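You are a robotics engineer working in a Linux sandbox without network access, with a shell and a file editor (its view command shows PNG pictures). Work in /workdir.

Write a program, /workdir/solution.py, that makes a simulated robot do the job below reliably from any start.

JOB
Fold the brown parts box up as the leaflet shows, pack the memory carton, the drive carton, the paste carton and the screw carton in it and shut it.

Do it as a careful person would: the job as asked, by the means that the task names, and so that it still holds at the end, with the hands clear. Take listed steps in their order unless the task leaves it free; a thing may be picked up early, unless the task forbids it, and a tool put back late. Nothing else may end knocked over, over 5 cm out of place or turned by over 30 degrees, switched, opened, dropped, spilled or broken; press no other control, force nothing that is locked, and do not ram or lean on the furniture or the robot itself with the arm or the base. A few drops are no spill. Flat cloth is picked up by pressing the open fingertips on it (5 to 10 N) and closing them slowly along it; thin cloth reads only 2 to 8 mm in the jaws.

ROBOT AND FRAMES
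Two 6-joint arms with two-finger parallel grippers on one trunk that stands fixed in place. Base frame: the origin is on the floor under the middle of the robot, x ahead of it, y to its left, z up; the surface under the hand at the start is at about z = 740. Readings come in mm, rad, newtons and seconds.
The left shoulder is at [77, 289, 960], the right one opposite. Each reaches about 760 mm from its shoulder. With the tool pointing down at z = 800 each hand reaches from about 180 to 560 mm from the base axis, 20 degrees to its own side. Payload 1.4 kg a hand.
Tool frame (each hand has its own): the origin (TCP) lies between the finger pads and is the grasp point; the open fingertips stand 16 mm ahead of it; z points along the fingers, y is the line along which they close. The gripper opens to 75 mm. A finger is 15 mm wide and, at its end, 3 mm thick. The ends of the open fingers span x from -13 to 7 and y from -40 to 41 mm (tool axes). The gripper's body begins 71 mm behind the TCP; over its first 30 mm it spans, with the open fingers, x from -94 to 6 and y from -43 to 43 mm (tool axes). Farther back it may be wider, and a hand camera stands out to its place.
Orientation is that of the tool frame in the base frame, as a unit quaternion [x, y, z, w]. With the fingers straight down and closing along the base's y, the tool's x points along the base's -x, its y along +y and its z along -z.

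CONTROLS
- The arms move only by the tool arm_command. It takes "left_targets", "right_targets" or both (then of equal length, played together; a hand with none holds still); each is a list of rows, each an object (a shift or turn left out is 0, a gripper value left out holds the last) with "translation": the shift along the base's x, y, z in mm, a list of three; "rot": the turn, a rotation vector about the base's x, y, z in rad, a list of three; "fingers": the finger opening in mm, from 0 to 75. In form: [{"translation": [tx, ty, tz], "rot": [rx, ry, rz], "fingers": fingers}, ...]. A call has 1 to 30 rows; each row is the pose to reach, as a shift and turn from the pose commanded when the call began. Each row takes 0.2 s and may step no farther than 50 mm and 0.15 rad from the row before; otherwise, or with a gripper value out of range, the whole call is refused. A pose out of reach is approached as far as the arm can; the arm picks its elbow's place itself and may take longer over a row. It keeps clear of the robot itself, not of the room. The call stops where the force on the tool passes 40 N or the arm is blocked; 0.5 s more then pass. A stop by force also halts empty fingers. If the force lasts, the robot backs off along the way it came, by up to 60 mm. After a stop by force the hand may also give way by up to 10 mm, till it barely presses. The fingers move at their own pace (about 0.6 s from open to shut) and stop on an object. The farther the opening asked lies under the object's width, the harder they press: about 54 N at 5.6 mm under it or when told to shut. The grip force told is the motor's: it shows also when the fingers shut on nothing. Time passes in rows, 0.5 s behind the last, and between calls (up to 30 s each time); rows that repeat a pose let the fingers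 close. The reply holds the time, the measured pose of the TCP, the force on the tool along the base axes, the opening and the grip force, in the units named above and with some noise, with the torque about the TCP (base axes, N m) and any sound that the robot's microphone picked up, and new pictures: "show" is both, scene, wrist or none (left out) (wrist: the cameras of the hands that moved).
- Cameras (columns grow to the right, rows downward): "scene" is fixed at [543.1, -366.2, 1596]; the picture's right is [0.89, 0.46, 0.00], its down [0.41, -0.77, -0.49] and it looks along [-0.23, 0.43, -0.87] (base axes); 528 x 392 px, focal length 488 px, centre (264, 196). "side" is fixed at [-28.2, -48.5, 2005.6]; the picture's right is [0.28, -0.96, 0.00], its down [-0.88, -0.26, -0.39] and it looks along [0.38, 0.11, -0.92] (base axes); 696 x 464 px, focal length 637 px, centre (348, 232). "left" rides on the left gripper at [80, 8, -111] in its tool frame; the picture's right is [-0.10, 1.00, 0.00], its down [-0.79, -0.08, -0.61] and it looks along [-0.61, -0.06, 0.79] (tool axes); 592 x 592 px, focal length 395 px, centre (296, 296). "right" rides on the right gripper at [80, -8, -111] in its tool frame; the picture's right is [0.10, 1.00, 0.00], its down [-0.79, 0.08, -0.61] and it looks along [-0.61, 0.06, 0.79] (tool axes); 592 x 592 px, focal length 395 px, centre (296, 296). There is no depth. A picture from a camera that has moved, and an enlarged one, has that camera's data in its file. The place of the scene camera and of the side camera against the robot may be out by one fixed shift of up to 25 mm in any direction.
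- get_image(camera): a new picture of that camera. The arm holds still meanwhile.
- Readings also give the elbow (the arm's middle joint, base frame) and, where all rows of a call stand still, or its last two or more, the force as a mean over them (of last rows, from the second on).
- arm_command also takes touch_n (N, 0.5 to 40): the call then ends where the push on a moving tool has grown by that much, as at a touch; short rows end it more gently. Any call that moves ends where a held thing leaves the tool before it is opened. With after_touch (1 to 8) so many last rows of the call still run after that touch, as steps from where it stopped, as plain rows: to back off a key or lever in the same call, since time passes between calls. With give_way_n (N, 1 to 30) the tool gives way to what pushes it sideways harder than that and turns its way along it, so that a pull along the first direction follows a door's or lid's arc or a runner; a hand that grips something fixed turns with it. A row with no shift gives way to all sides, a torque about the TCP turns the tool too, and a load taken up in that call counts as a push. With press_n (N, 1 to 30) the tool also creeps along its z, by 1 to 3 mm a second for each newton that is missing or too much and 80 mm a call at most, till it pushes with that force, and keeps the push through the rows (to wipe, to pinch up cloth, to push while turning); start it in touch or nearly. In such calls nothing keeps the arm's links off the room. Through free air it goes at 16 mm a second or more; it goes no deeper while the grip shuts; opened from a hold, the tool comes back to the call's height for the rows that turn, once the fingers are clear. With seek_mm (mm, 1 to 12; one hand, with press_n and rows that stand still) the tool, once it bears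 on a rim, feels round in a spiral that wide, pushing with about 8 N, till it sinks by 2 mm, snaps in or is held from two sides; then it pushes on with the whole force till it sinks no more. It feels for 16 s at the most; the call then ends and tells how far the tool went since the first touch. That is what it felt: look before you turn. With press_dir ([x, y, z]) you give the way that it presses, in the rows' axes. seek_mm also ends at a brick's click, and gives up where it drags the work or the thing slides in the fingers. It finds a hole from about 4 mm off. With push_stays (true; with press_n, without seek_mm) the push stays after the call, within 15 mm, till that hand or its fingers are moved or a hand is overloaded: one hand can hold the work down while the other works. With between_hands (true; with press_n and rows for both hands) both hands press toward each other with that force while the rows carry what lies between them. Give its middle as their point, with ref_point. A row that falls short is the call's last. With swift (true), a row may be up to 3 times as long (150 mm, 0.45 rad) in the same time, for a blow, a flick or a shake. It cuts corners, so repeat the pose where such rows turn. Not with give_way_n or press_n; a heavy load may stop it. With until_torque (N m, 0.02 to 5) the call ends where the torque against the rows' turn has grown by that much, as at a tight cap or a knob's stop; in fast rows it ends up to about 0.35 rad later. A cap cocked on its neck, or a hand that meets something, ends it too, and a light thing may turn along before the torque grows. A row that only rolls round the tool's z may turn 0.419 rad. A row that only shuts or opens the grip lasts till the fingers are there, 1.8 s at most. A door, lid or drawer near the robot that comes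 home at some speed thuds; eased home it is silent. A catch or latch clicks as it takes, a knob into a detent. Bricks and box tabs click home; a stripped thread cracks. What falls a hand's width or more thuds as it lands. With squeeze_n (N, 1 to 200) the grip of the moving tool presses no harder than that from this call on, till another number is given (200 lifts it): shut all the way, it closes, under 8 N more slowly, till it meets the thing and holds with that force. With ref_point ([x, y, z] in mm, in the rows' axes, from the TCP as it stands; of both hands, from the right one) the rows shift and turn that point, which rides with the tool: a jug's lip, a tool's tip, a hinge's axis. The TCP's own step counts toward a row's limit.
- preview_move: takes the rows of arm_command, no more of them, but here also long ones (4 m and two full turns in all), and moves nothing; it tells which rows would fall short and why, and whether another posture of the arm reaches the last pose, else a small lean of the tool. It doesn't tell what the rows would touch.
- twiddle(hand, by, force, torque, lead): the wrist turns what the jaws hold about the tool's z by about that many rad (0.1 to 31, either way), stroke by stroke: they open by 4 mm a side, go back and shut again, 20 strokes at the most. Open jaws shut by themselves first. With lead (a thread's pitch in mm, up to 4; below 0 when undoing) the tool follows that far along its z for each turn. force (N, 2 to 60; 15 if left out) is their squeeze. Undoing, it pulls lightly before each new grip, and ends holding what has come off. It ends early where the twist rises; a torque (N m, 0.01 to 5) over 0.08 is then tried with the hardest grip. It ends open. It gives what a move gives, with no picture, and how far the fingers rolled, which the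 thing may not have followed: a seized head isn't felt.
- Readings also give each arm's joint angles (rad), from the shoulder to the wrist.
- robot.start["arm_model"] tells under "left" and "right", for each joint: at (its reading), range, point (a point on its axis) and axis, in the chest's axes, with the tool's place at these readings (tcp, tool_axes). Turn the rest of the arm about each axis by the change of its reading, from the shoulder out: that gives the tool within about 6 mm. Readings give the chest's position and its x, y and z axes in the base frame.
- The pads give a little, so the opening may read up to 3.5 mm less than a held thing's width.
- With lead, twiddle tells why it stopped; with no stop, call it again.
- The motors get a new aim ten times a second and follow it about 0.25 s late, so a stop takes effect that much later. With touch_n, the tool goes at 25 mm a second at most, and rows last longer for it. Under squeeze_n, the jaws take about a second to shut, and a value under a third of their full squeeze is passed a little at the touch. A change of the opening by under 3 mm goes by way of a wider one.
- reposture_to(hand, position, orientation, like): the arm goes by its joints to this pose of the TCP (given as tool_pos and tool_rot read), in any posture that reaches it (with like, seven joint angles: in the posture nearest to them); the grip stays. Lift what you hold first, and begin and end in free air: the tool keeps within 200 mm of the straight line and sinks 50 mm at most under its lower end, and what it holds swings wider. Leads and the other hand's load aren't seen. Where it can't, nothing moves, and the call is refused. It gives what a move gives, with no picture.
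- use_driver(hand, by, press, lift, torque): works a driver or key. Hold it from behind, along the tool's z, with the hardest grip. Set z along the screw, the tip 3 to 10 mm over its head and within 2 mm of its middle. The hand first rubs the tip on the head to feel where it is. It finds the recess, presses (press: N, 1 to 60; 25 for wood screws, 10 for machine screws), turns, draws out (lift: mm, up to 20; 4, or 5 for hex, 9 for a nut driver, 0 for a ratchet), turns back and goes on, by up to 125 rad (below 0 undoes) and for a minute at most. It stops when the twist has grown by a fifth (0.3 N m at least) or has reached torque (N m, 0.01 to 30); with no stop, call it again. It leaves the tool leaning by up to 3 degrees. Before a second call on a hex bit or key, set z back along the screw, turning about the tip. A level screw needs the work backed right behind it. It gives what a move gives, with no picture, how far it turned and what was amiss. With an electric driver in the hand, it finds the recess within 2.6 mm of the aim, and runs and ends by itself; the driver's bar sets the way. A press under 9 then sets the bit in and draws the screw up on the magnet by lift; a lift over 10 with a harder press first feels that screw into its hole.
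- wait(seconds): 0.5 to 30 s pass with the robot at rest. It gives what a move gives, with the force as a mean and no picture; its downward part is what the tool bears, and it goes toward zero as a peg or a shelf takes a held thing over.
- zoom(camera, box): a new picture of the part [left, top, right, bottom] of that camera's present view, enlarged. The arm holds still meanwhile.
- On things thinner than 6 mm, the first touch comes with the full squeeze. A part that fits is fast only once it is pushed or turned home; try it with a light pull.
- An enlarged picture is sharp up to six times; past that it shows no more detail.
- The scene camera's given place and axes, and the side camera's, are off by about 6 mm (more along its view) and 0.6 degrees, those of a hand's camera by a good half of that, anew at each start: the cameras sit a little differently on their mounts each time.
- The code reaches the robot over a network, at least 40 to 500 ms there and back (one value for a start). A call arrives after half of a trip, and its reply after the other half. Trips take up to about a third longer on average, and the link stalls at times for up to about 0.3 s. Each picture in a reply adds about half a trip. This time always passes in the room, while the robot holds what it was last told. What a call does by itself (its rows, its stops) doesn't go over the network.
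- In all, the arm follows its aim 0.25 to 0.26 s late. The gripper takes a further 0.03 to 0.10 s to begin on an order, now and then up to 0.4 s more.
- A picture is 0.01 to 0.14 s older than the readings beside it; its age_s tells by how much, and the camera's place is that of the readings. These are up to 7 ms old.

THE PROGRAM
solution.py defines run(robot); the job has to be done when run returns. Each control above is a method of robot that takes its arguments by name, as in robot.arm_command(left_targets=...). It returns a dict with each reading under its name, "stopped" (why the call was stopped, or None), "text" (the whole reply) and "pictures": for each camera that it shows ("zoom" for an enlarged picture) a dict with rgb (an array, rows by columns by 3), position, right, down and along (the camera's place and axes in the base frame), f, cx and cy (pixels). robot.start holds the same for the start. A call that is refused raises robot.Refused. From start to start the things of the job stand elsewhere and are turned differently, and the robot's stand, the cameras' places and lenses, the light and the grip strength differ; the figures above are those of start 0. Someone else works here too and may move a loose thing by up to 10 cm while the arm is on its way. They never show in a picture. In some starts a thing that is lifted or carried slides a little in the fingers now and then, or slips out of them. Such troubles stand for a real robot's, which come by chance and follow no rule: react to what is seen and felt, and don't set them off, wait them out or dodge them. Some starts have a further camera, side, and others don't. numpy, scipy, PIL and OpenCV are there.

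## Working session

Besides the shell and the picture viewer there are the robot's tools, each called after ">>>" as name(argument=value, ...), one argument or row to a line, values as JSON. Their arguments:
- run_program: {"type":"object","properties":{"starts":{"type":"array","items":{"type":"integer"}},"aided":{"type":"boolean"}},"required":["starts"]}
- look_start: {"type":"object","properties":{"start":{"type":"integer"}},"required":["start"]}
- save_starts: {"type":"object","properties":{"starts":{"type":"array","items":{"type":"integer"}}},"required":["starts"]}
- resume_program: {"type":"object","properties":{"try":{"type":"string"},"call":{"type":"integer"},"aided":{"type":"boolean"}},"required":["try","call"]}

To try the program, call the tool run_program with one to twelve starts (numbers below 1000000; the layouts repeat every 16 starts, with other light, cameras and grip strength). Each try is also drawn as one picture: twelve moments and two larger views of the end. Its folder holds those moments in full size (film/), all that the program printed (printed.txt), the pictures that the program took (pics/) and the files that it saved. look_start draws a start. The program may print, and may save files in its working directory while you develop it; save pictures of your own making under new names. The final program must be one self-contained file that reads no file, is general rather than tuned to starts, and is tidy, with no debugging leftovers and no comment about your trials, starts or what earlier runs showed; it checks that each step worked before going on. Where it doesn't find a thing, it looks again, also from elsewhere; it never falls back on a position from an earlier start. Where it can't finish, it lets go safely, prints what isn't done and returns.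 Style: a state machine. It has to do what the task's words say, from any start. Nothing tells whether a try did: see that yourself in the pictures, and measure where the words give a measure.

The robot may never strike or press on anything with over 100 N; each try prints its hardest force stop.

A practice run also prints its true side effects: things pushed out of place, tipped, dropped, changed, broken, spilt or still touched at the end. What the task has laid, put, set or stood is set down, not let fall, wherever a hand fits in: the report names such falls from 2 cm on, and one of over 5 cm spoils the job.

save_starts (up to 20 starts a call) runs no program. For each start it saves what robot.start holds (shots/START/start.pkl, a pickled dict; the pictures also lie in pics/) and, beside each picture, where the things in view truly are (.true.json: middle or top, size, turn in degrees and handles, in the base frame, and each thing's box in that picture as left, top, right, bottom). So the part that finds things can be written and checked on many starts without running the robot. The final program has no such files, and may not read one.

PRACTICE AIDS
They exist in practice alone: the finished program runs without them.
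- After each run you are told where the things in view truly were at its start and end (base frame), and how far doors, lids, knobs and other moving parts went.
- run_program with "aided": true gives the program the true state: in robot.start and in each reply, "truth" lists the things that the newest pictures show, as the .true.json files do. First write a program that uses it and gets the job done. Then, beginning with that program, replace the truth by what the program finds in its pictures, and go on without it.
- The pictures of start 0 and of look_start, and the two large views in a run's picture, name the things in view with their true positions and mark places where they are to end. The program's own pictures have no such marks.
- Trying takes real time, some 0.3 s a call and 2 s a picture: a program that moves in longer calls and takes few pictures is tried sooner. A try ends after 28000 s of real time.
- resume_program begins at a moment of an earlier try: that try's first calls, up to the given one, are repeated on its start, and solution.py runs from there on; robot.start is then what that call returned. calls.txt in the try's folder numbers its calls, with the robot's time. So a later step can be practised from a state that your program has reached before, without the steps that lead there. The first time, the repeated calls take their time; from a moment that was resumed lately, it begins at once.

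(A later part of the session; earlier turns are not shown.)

View /workdir/pics/scenes.png

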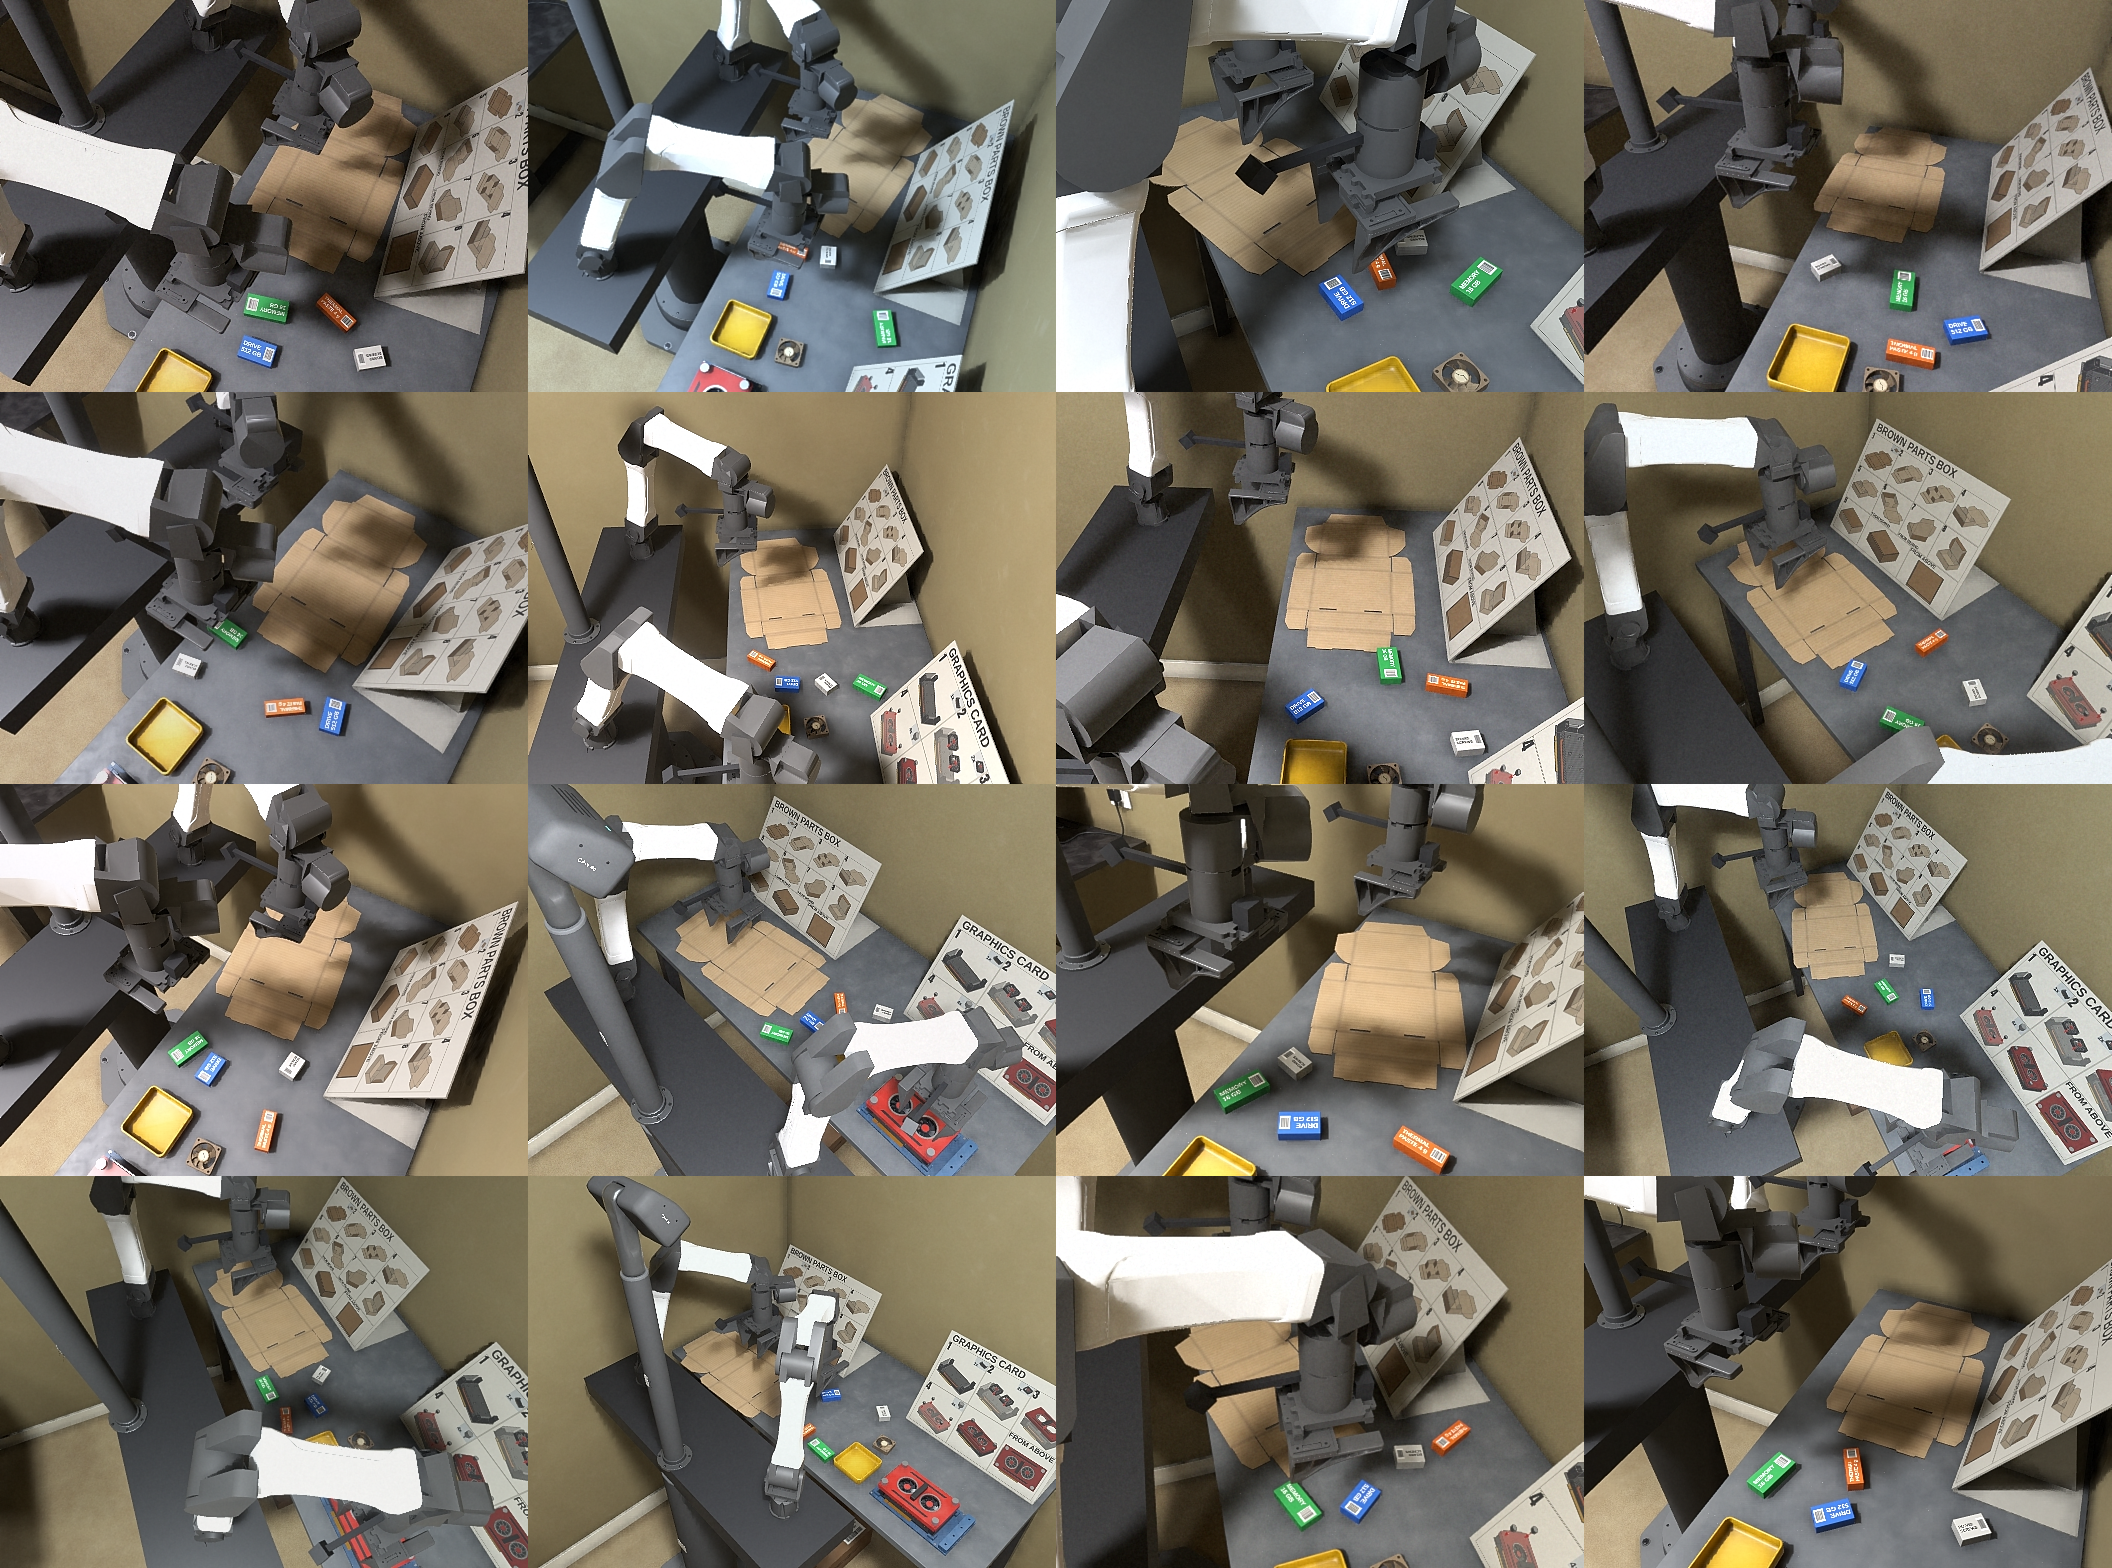

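```bash
cd /workdir; cat > solution.py <<'EOF'
import numpy as np, json, pickle
from PIL import Image
def run(robot):
    r=robot.arm_command(left_targets=[{"translation":[-120*k/10,380*k/10,100*k/10]} for k in range(1,11)], right_targets=[{"translation":[-100*k/10,-250*k/10,50*k/10]} for k in range(1,11)], show="both")
    print(r['text'])
    print(list(r.keys()))
    for t in r.get('truth',[]): print(t)
    p=r['pictures']['side']
    for i,b in enumerate([[215,40,445,215],[222,60,340,135],[325,70,440,145],[222,105,340,190],[325,120,440,210],[150,190,420,350]]):
        z=robot.zoom(camera="side",box=b)
        print(z['text'], {k:v for k,v in z['pictures']['zoom'].items() if k!='rgb'}, z['pictures']['zoom']['rgb'].shape)
    for t in z.get('truth',[]): print(t)
EOF
```

```text
(no output)
```

>>> run_program(
  starts=[0],
  aided=true,
)

```text
start 0: the program crashed; ended at 3 s after 1 calls; force stops 0; side effects: none; picture: runs/002_start0/film.png
truly, at the start (base frame, mm): brown parts box middle [424.0, 154.0, 741.0], turned 2.0 degrees; memory carton middle [430.0, -137.0, 749.0], turned -165.0 degrees; brown parts box inside top [424.0, 155.0, 743.0], turned 2.0 degrees; drive carton middle [450.0, -212.0, 749.0], turned 9.0 degrees; paste carton middle [544.0, -87.0, 750.0], turned -18.0 degrees; screw carton middle [625.0, -134.0, 750.0], turned -144.0 degrees; brown parts box left side middle [313.0, 150.0, 741.0], turned to 0.0 degrees (shut 90.0, open 0.0); brown parts box left front ear middle [316.0, 53.0, 742.0], turned to 0.0 degrees (shut 90.0, open 0.0); brown parts box front wall middle [427.0, 57.0, 742.0], turned to 0.0 degrees (shut 90.0, open 0.0); yellow tray middle [355.0, -330.0, 752.0], turned -90.0 degrees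; brown parts box wall top middle [427.0, 29.0, 742.0], turned to 0.0 degrees (shut 90.0, open 0.0); brown parts box left back ear middle [310.0, 246.0, 741.0], turned to 0.0 degrees (shut 90.0, open 0.0); brown parts box inner wall middle [428.0, 2.0, 742.0], turned to 0.0 degrees (shut 90.0, open 0.0); brown parts box back wall middle [421.0, 250.0, 742.0], turned to 0.0 degrees (shut 90.0, open 0.0); cracked fan middle [465.0, -335.0, 747.0], turned -82.0 degrees; thumb screw middle [417.0, -440.0, 789.0], turned -90.0 degrees
truly, at the end (base frame, mm): brown parts box middle [424.0, 154.0, 741.0], turned 2.0 degrees; memory carton middle [430.0, -137.0, 749.0], turned -165.0 degrees; brown parts box inside top [424.0, 155.0, 743.0], turned 2.0 degrees; drive carton middle [450.0, -212.0, 749.0], turned 9.0 degrees; paste carton middle [544.0, -87.0, 750.0], turned -18.0 degrees; screw carton middle [625.0, -134.0, 750.0], turned -144.0 degrees; thumb screw middle [333.0, -440.0, 789.0], turned -90.0 degrees; thumb screw middle [417.0, -440.0, 789.0], turned -90.0 degrees; black fan middle [375.0, -484.0, 775.0], turned -90.0 degrees; red shroud middle [375.0, -520.0, 787.0], turned -90.0 degrees; yellow tray middle [355.0, -330.0, 752.0], turned -90.0 degrees; graphics card middle [371.0, -517.0, 766.0], turned -90.0 degrees; thumb screw middle [333.0, -600.0, 789.0], turned -90.0 degrees; black fan middle [375.0, -556.0, 775.0], turned -90.0 degrees; brown parts box left lid wing middle [317.0, 341.0, 742.0], turned to 0.0 degrees (shut 90.0, open 0.0); thumb screw middle [417.0, -600.0, 789.0], turned -90.0 degrees
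truly, parts that move: brown parts box left side turns from 90 (shut) to 0 (open) degrees: 0 at the start, 0 to 0 on the way, 0 at the end; brown parts box left front ear turns from 90 (shut) to 0 (open) degrees: 0 at the start, 0 to 0 on the way, 0 at the end; brown parts box front wall turns from 90 (shut) to 0 (open) degrees: 0 at the start, 0 to 0 on the way, 0 at the end; brown parts box wall top turns from 90 (shut) to 0 (open) degrees: 0 at the start, 0 to 0 on the way, 0 at the end; brown parts box left back ear turns from 90 (shut) to 0 (open) degrees: 0 at the start, 0 to 0 on the way, 0 at the end; brown parts box inner wall turns from 90 (shut) to 0 (open) degrees: 0 at the start, 0 to 0 on the way, 0 at the end; brown parts box back wall turns from 90 (shut) to 0 (open) degrees: 0 at the start, 0 to 0 on the way, 0 at the end; brown parts box left lid wing turns from 90 (shut) to 0 (open) degrees: 0 at the start, 0 to 0 on the way, 0 at the end
ntre': [430.0, -137.0, 749.0], 'size': [76.0, 38.0, 18.0], 'yaw': -165.0, 'tilt': 0, 'foot_top_z': [740.0, 758.0]}
{'name': 'brown parts box inside', 'top': [424.0, 155.0, 743.0], 'size': [146.0, 106.0], 'yaw': 2.0}
{'name': 'drive carton', 'centre': [450.0, -212.0, 749.0], 'size': [60.0, 36.0, 18.0], 'yaw': 9.0, 'tilt': 0, 'foot_top_z': [740.0, 758.0]}
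{'name': 'paste carton', 'centre': [544.0, -87.0, 750.0], 'size': [72.0, 26.0, 20.0], 'yaw': -18.0, 'tilt': 0, 'foot_top_z': [740.0, 760.0]}
{'name': 'screw carton', 'centre': [625.0, -134.0, 750.0], 'size': [46.0, 34.0, 20.0], 'yaw': -144.0, 'tilt': 0, 'foot_top_z': [740.0, 760.0]}
{'name': 'thumb screw', 'centre': [333.0, -440.0, 789.0], 'size': [17.0, 17.0, 26.0], 'yaw': -90.0, 'tilt': 0, 'foot_top_z': [776.0, 802.0]}
{'name': 'thumb screw', 'centre': [417.0, -440.0, 789.0], 'size': [17.0, 17.0, 26.0], 'yaw': -90.0, 'tilt': 0, 'foot_top_z': [776.0, 802.0]}
{'name': 'black fan', 'centre': [375.0, -484.0, 775.0], 'size': [50.0, 50.0, 14.0], 'yaw': -90.0, 'tilt': 0, 'foot_top_z': [768.0, 782.0]}
{'name': 'red shroud', 'centre': [375.0, -520.0, 787.0], 'size': [184.0, 108.0, 27.0], 'yaw': -90.0, 'tilt': 0, 'foot_top_z': [774.0, 801.0]}
{'name': 'yellow tray', 'centre': [355.0, -330.0, 752.0], 'size': [100.0, 100.0, 25.0], 'yaw': -90.0, 'tilt': 0, 'foot_top_z': [740.0, 765.0]}
{'name': 'graphics card', 'centre': [371.0, -517.0, 766.0], 'size': [185.0, 112.0, 40.0], 'yaw': -90.0, 'tilt': 0, 'foot_top_z': [746.0, 786.0]}
{'name': 'thumb screw', 'centre': [333.0, -600.0, 789.0], 'size': [17.0, 17.0, 26.0], 'yaw': -90.0, 'tilt': 0, 'foot_top_z': [776.0, 802.0]}
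{'name': 'black fan', 'centre': [375.0, -556.0, 775.0], 'size': [50.0, 50.0, 14.0], 'yaw': -90.0, 'tilt': 0, 'foot_top_z': [768.0, 782.0]}
{'name': 'brown parts box left lid wing', 'centre': [317.0, 341.0, 742.0], 'handles': [[302.0, 352.0, 742.0]], 'moves': 'turns', 'axis': [-0.03, 1.0, 0.0], 'pivot': [336.0, 338.0, 742.0], 'now': 0.0, 'shut_open': [90.0, 0.0]}
{'name': 'thumb screw', 'centre': [417.0, -600.0, 789.0], 'size': [17.0, 17.0, 26.0], 'yaw': -90.0, 'tilt': 0, 'foot_top_z': [776.0, 802.0]}
Traceback (most recent call last):
  File "solution.py", line 8, in run
    p=r['pictures']['side']
      ~~~~~~~~~~~~~^^^^^^^^
KeyError: 'side'
```

```bash
cd /workdir; cat > solution.py <<'EOF'
import numpy as np, json, pickle
from PIL import Image
def run(robot):
    r=robot.arm_command(left_targets=[{"translation":[-120*k/10,380*k/10,100*k/10]} for k in range(1,11)], right_targets=[{"translation":[-100*k/10,-250*k/10,50*k/10]} for k in range(1,11)], show="both")
    print(r['text'])
    print(list(r.keys()))
    z=robot.get_image(camera="side")
    for i,b in enumerate([[215,40,445,215],[222,60,340,135],[325,70,440,145],[222,105,340,190],[325,120,440,210],[150,190,420,350]]):
        z=robot.zoom(camera="side",box=b)
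    print(z['text'], {k:v for k,v in z['pictures']['zoom'].items() if k!='rgb'}, z['pictures']['zoom']['rgb'].shape)
EOF
```

```text
(no output)
```

>>> run_program(
  starts=[0],
  aided=true,
)

```text
start 0: the program ran to its end; ended at 7 s after 8 calls; force stops 0; side effects: none; picture: runs/003_start0/film.png
truly, at the start (base frame, mm): brown parts box middle [424.0, 154.0, 741.0], turned 2.0 degrees; memory carton middle [430.0, -137.0, 749.0], turned -165.0 degrees; brown parts box inside top [424.0, 155.0, 743.0], turned 2.0 degrees; drive carton middle [450.0, -212.0, 749.0], turned 9.0 degrees; paste carton middle [544.0, -87.0, 750.0], turned -18.0 degrees; screw carton middle [625.0, -134.0, 750.0], turned -144.0 degrees; brown parts box left side middle [313.0, 150.0, 741.0], turned to 0.0 degrees (shut 90.0, open 0.0); brown parts box left front ear middle [316.0, 53.0, 742.0], turned to 0.0 degrees (shut 90.0, open 0.0); brown parts box front wall middle [427.0, 57.0, 742.0], turned to 0.0 degrees (shut 90.0, open 0.0); yellow tray middle [355.0, -330.0, 752.0], turned -90.0 degrees; brown parts box wall top middle [427.0, 29.0, 742.0], turned to 0.0 degrees (shut 90.0, open 0.0); brown parts box left back ear middle [310.0, 246.0, 741.0], turned to 0.0 degrees (shut 90.0, open 0.0); brown parts box inner wall middle [428.0, 2.0, 742.0], turned to 0.0 degrees (shut 90.0, open 0.0); brown parts box back wall middle [421.0, 250.0, 742.0], turned to 0.0 degrees (shut 90.0, open 0.0); cracked fan middle [465.0, -335.0, 747.0], turned -82.0 degrees; thumb screw middle [417.0, -440.0, 789.0], turned -90.0 degrees
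truly, at the end (base frame, mm): brown parts box middle [424.0, 154.0, 741.0], turned 2.0 degrees; memory carton middle [430.0, -137.0, 749.0], turned -165.0 degrees; brown parts box inside top [424.0, 155.0, 743.0], turned 2.0 degrees; drive carton middle [450.0, -212.0, 749.0], turned 9.0 degrees; paste carton middle [544.0, -87.0, 750.0], turned -18.0 degrees; screw carton middle [625.0, -134.0, 750.0], turned -144.0 degrees; thumb screw middle [333.0, -440.0, 789.0], turned -90.0 degrees; thumb screw middle [417.0, -440.0, 789.0], turned -90.0 degrees; black fan middle [375.0, -484.0, 775.0], turned -90.0 degrees; red shroud middle [375.0, -520.0, 787.0], turned -90.0 degrees; yellow tray middle [355.0, -330.0, 752.0], turned -90.0 degrees; graphics card middle [371.0, -517.0, 766.0], turned -90.0 degrees; thumb screw middle [333.0, -600.0, 789.0], turned -90.0 degrees; black fan middle [375.0, -556.0, 775.0], turned -90.0 degrees; brown parts box left lid wing middle [317.0, 341.0, 742.0], turned to 0.0 degrees (shut 90.0, open 0.0); thumb screw middle [417.0, -600.0, 789.0], turned -90.0 degrees
truly, parts that move: brown parts box left side turns from 90 (shut) to 0 (open) degrees: 0 at the start, 0 to 0 on the way, 0 at the end; brown parts box left front ear turns from 90 (shut) to 0 (open) degrees: 0 at the start, 0 to 0 on the way, 0 at the end; brown parts box front wall turns from 90 (shut) to 0 (open) degrees: 0 at the start, 0 to 0 on the way, 0 at the end; brown parts box wall top turns from 90 (shut) to 0 (open) degrees: 0 at the start, 0 to 0 on the way, 0 at the end; brown parts box left back ear turns from 90 (shut) to 0 (open) degrees: 0 at the start, 0 to 0 on the way, 0 at the end; brown parts box inner wall turns from 90 (shut) to 0 (open) degrees: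 0 at the start, 0 to 0 on the way, 0 at the end; brown parts box back wall turns from 90 (shut) to 0 (open) degrees: 0 at the start, 0 to 0 on the way, 0 at the end; brown parts box left lid wing turns from 90 (shut) to 0 (open) degrees: 0 at the start, 0 to 0 on the way, 0 at the end
clock: 2.7
left_tool_pos: [230.7, 393.1, 1027.0]
left_tool_rot: [0.023, 1.0, 0.003, 0.001]
left_force: [0.9, -5.3, -0.5]
left_moment: [-0.01, -0.01, 0.0]
left_grip_width: 75.0
left_grip_force: 0.1
left_joint angles: [-0.398, -0.136, 0.0, 1.765, 1.51, 1.574, -0.443]
left_elbow: [46.1, 294.0, 1221.9]
left hand out of reach, approached as far as the arm can: row 9 (row 9: joint 4 at its end (1 is at the shoulder); short by 31.0 mm and 0.0 rad)
right_tool_pos: [260.7, -401.7, 992.8]
right_tool_rot: [-0.002, 1.0, -0.001, -0.001]
right_force: [2.3, -1.9, 1.4]
right_moment: [0.01, 0.04, 0.05]
right_grip_width: 75.0
right_grip_force: 0.0
right_joint angles: [-0.391, -0.026, 0.0, 1.801, 1.367, 1.574, -0.394]
right_elbow: [72.0, -304.9, 1224.1]
left joints allow a turn about the tool's z of: [0.873, -2.094]
right joints allow a turn about the tool's z of: [2.618, -1.745]
the left forearm leant on something, up to 42 N
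chest position: [0.0, -0.1, 960.0]
chest axes: [[1.0, 0.0, -0.0001], [0.0, 1.0, 0.0002], [0.0001, -0.0002, 1.0]]
hardest press of base, trunk or arm so far: 41 N
stops so far: 1
stopped in row 10 (left hand): the arm was blocked (forearm on something outside); the commanded pose is now the measured one
['stopped', 'text', 'clock', 'left_tool_pos', 'left_tool_rot', 'left_force', 'left_moment', 'left_grip_width', 'left_grip_force', 'left_joint angles', 'left_elbow', 'left hand out of reach, approached as far as the arm can', 'right_tool_pos', 'right_tool_rot', 'right_force', 'right_moment', 'right_grip_width', 'right_grip_force', 'right_joint angles', 'right_elbow', "left joints allow a turn about the tool's z of", "right joints allow a turn about the tool's z of", 'the left forearm leant on something, up to 42 N', 'chest position', 'chest axes', 'hardest press of base, trunk or arm so far', 'stops so far', 'stopped in row 10 (left hand)', 'truth', 'pictures']
2.58 times; it has an f, cx and cy of its own {'position': array([ -28.2,  -48.5, 2005.6]), 'right': array([ 0.2774, -0.9608,  0.    ]), 'down': array([-0.8846, -0.2554, -0.3903]), 'along': array([ 0.375 ,  0.1083, -0.9207]), 'f': 1643.1, 'cx': 510.4, 'cy': 134.0, 'age_s': 0.128} (464, 696, 3)
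```

```bash
cd /workdir; ls runs/*/ runs/003*/pics; cat runs/003*/calls.txt
```

```text
runs/002_start0/:
calls.txt
film
film.png
pics
printed.txt
solution.py

runs/003_start0/:
calls.txt
film
film.png
pics
printed.txt
solution.py

runs/003_start0/pics:
000_left.json
000_left.png
000_right.json
000_right.png
000_scene.json
000_scene.png
000_side.json
000_side.png
001_left.json
001_left.png
001_right.json
001_right.png
001_scene.json
001_scene.png
002_side.json
002_side.png
003_zoom.json
003_zoom.png
004_zoom.json
004_zoom.png
005_zoom.json
005_zoom.png
006_zoom.json
006_zoom.png
007_zoom.json
007_zoom.png
008_zoom.json
008_zoom.png
1 2.7 s arm_command
2 3.5 s get_image
3 4.0 s zoom
4 4.5 s zoom
5 5.0 s zoom
6 5.5 s zoom
7 6.0 s zoom
8 6.5 s zoom
```

View /workdir/runs/003_start0/pics/003_zoom.png

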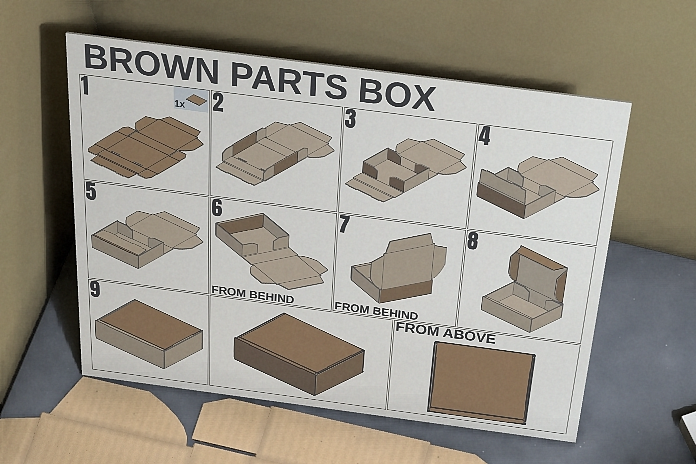

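View /workdir/runs/003_start0/film.png

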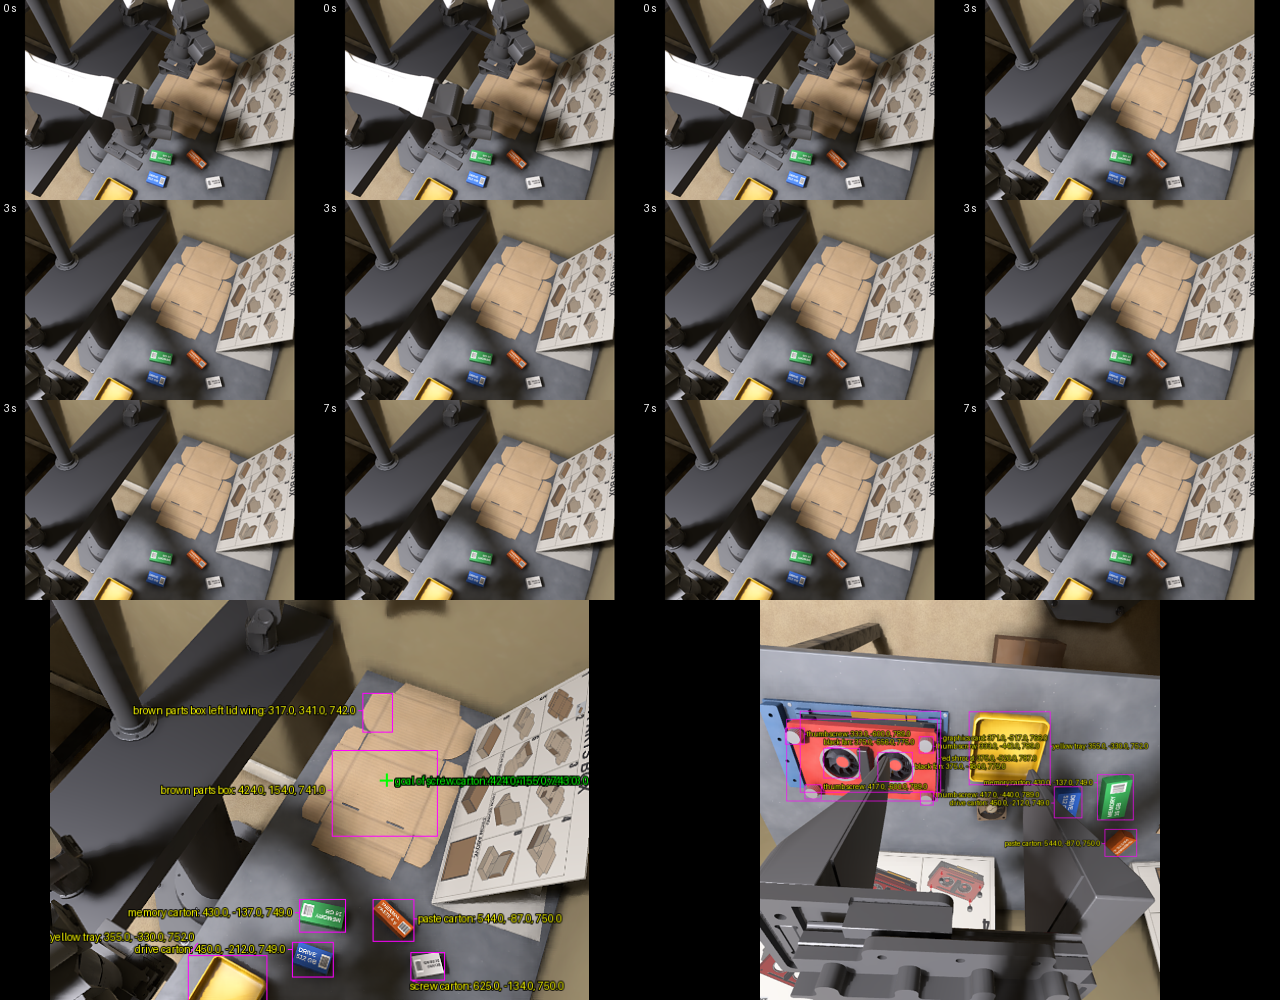

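```bash
cd /workdir; cat > mont.py <<'EOF'
import sys
from PIL import Image, ImageDraw
def mont(files,out,cols=2,w=None):
    ims=[Image.open(f).convert('RGB') for f in files]
    if w: ims=[i.resize((w,int(i.height*w/i.width))) for i in ims]
    W=max(i.width for i in ims);H=max(i.height for i in ims)
    rows=(len(ims)+cols-1)//cols
    M=Image.new('RGB',(W*cols,H*rows))
    for k,i in enumerate(ims):
        ImageDraw.Draw(i).text((3,3),files[k].split('/')[-1],fill=(255,255,0))
        M.paste(i,(k%cols*W,k//cols*H))
    M.save(out)
if __name__=='__main__':
    mont(sys.argv[3:],'pics/m.png',int(sys.argv[1]),int(sys.argv[2]) or None)
EOF
python3 mont.py 2 0 runs/003_start0/pics/00[4-7]_zoom.png
```

```text
(no output)
```

View /workdir/pics/m.png

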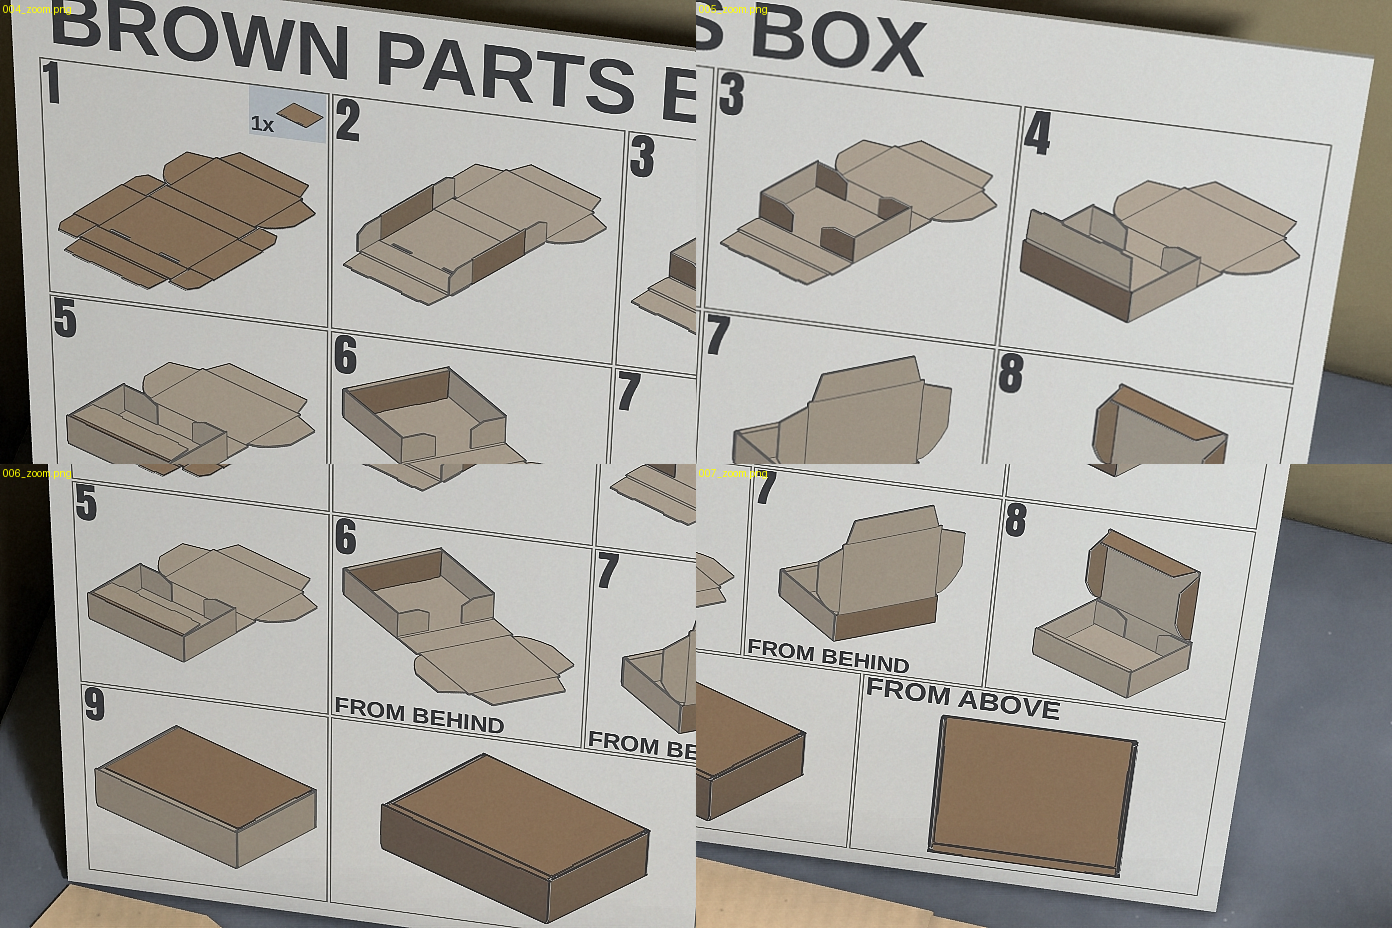

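```bash
cd /workdir; pip list 2>/dev/null | head -50; which gcc g++ cc; cat > rect.py <<'EOF'
import numpy as np, json, cv2, sys
from PIL import Image
def load(f):
    c=json.load(open(f.replace('.png','.json'))); c={k:np.array(v) for k,v in c.items()}; c['rgb']=np.array(Image.open(f).convert('RGB')); return c
def proj(c,P):
    d=np.asarray(P,float)-c['position']; z=d@c['along']
    return np.stack([c['cx']+c['f']*(d@c['right'])/z, c['cy']+c['f']*(d@c['down'])/z],-1)
def ortho(c,cx,cy,yaw,z,ur,vr,s):
    u=np.arange(ur[0],ur[1],1/s); v=np.arange(vr[1],vr[0],-1/s)
    U,V=np.meshgrid(u,v); a=np.radians(yaw)
    P=np.stack([cx+U*np.cos(a)-V*np.sin(a),cy+U*np.sin(a)+V*np.cos(a),0*U+z],-1)
    q=proj(c,P).astype(np.float32)-0.5
    return cv2.remap(c['rgb'],q[...,0],q[...,1],cv2.INTER_CUBIC)
if __name__=='__main__':
    c=load('runs/003_start0/pics/008_zoom.png')
    s=2.5
    o=ortho(c,424,154,2,743,(-180,180),(-220,340),s)
    for u in range(-180,180,20):
        cv2.line(o,(int((u+180)*s),0),(int((u+180)*s),8),(255,255,0)); cv2.putText(o,str(u),(int((u+180)*s)-10,20),0,0.35,(255,255,0))
    for v in range(-220,340,20):
        cv2.line(o,(0,int((340-v)*s)),(8,int((340-v)*s)),(255,255,0)); cv2.putText(o,str(v),(10,int((340-v)*s)+3),0,0.35,(255,255,0))
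    Image.fromarray(o).save('pics/o.png')
EOF
python3 rect.py; python3 - <<'EOF'
import json,glob,numpy as np,collections
D=collections.defaultdict(list)
for i in range(16):
    T={}
    for f in glob.glob(f'shots/{i}/pics/*.true.json'):
        for t in json.load(open(f))['things']: T[t['name']]=t
    b=T['brown parts box'];a=np.radians(b['yaw']);R=np.array([[np.cos(a),np.sin(a),0],[-np.sin(a),np.cos(a),0],[0,0,1]])
    for n,t in T.items():
        if 'moves' in t:
            f=lambda p:R@(np.array(p)-[b['centre'][0],b['centre'][1],740])
            D[n].append(np.r_[f(t['centre']),f(t['pivot']),f(t['handles'][0]) if 'handles' in t else np.zeros(3)])
for n in D: print(n,len(D[n]),np.round(np.mean(D[n],0),1))
EOF
```

```text
brown parts box left side 16 [-1.113e+02  1.000e-01  1.000e+00 -8.680e+01  0.000e+00  1.000e+00
  0.000e+00  0.000e+00  0.000e+00]
brown parts box left front ear 16 [-111.2  -97.4    1.1 -111.9  -68.     1.  -101.1 -120.1    1.1]
brown parts box front wall 10 [ -0.  -96.3   1.1  -0.2 -71.6   1.    0.    0.    0. ]
brown parts box wall top 9 [   0.  -124.3    1.1   -0.2 -120.4    1.1    0.     0.     0. ]
brown parts box left back ear 12 [-111.2   95.8    1.  -111.8   68.2    1.  -101.2  116.7    1. ]
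brown parts box inner wall 9 [ 1.000e-01 -1.515e+02  1.100e+00  1.000e-01 -1.274e+02  1.100e+00
 -0.000e+00 -1.675e+02  1.100e+00]
brown parts box back wall 7 [-0.3 96.2  1.1 -0.5 71.6  1.   0.   0.   0. ]
brown parts box right side 3 [111.    0.3   1.   86.7   0.3   1.    0.    0.    0. ]
brown parts box right front ear 2 [ 111.7  -96.8    1.   112.2  -67.7    1.   107.3 -119.5    1. ]
brown parts box right back ear 2 [110.6  96.2   1.  111.6  68.9   1.  106.5 117.6   1. ]
brown parts box lid 1 [  0.2 187.4   1.    0.4 120.9   1.    0.    0.    0. ]
brown parts box left lid wing 1 [-100.4  190.6    1.   -81.2  187.5    1.  -114.1  202.3    1. ]which: no gcc in (/usr/local/sbin:/usr/local/bin:/usr/sbin:/usr/bin:/sbin:/bin)
which: no g++ in (/usr/local/sbin:/usr/local/bin:/usr/sbin:/usr/bin:/sbin:/bin)
which: no cc in (/usr/local/sbin:/usr/local/bin:/usr/sbin:/usr/bin:/sbin:/bin)
```

View /workdir/pics/o.png

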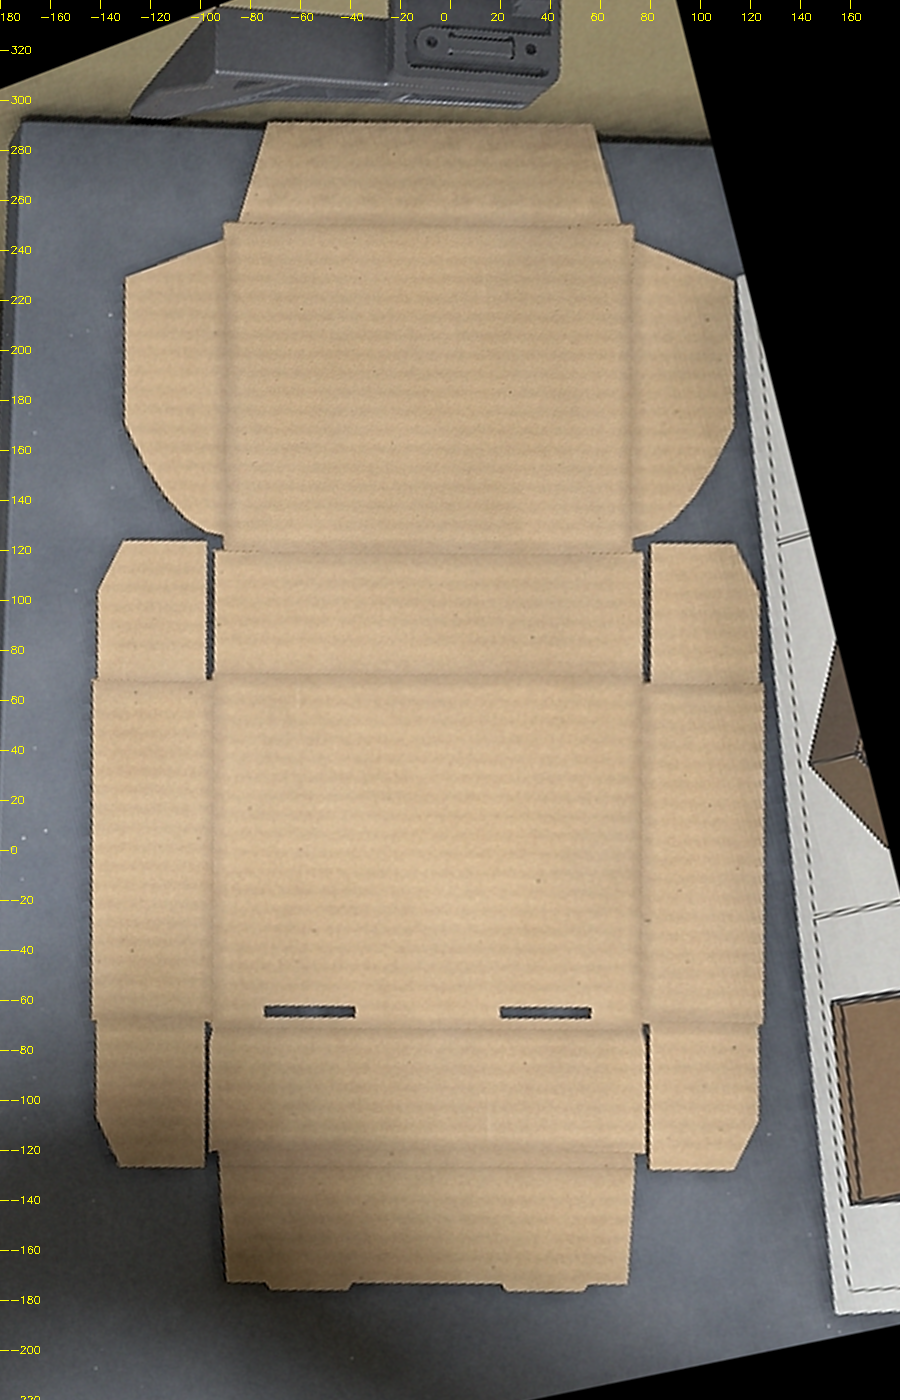

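```bash
cd /workdir; python3 - <<'EOF'
from rect import *
import pickle
ims=[]
for i in range(16):
    s=pickle.load(open(f'shots/{i}/start.pkl','rb'))
    c=s['pictures']['side']
    k=0.45
    o=ortho(c,0,0,-90,740,(-700,400),(100,900),k)
    for x in range(200,900,100):
        for y in range(-300,700,100):
            cv2.circle(o,(int((700-y)*k),int((900-x)*k)),2 if (y==0 or x==400) else 1,(255,0,255),-1)
    cv2.putText(o,str(i),(5,20),0,0.7,(255,255,0),2)
    ims.append(o)
Image.fromarray(np.vstack([np.hstack(ims[r*4:r*4+4]) for r in range(4)])).save('pics/o.png')
EOF
```

```text
(no output)
```

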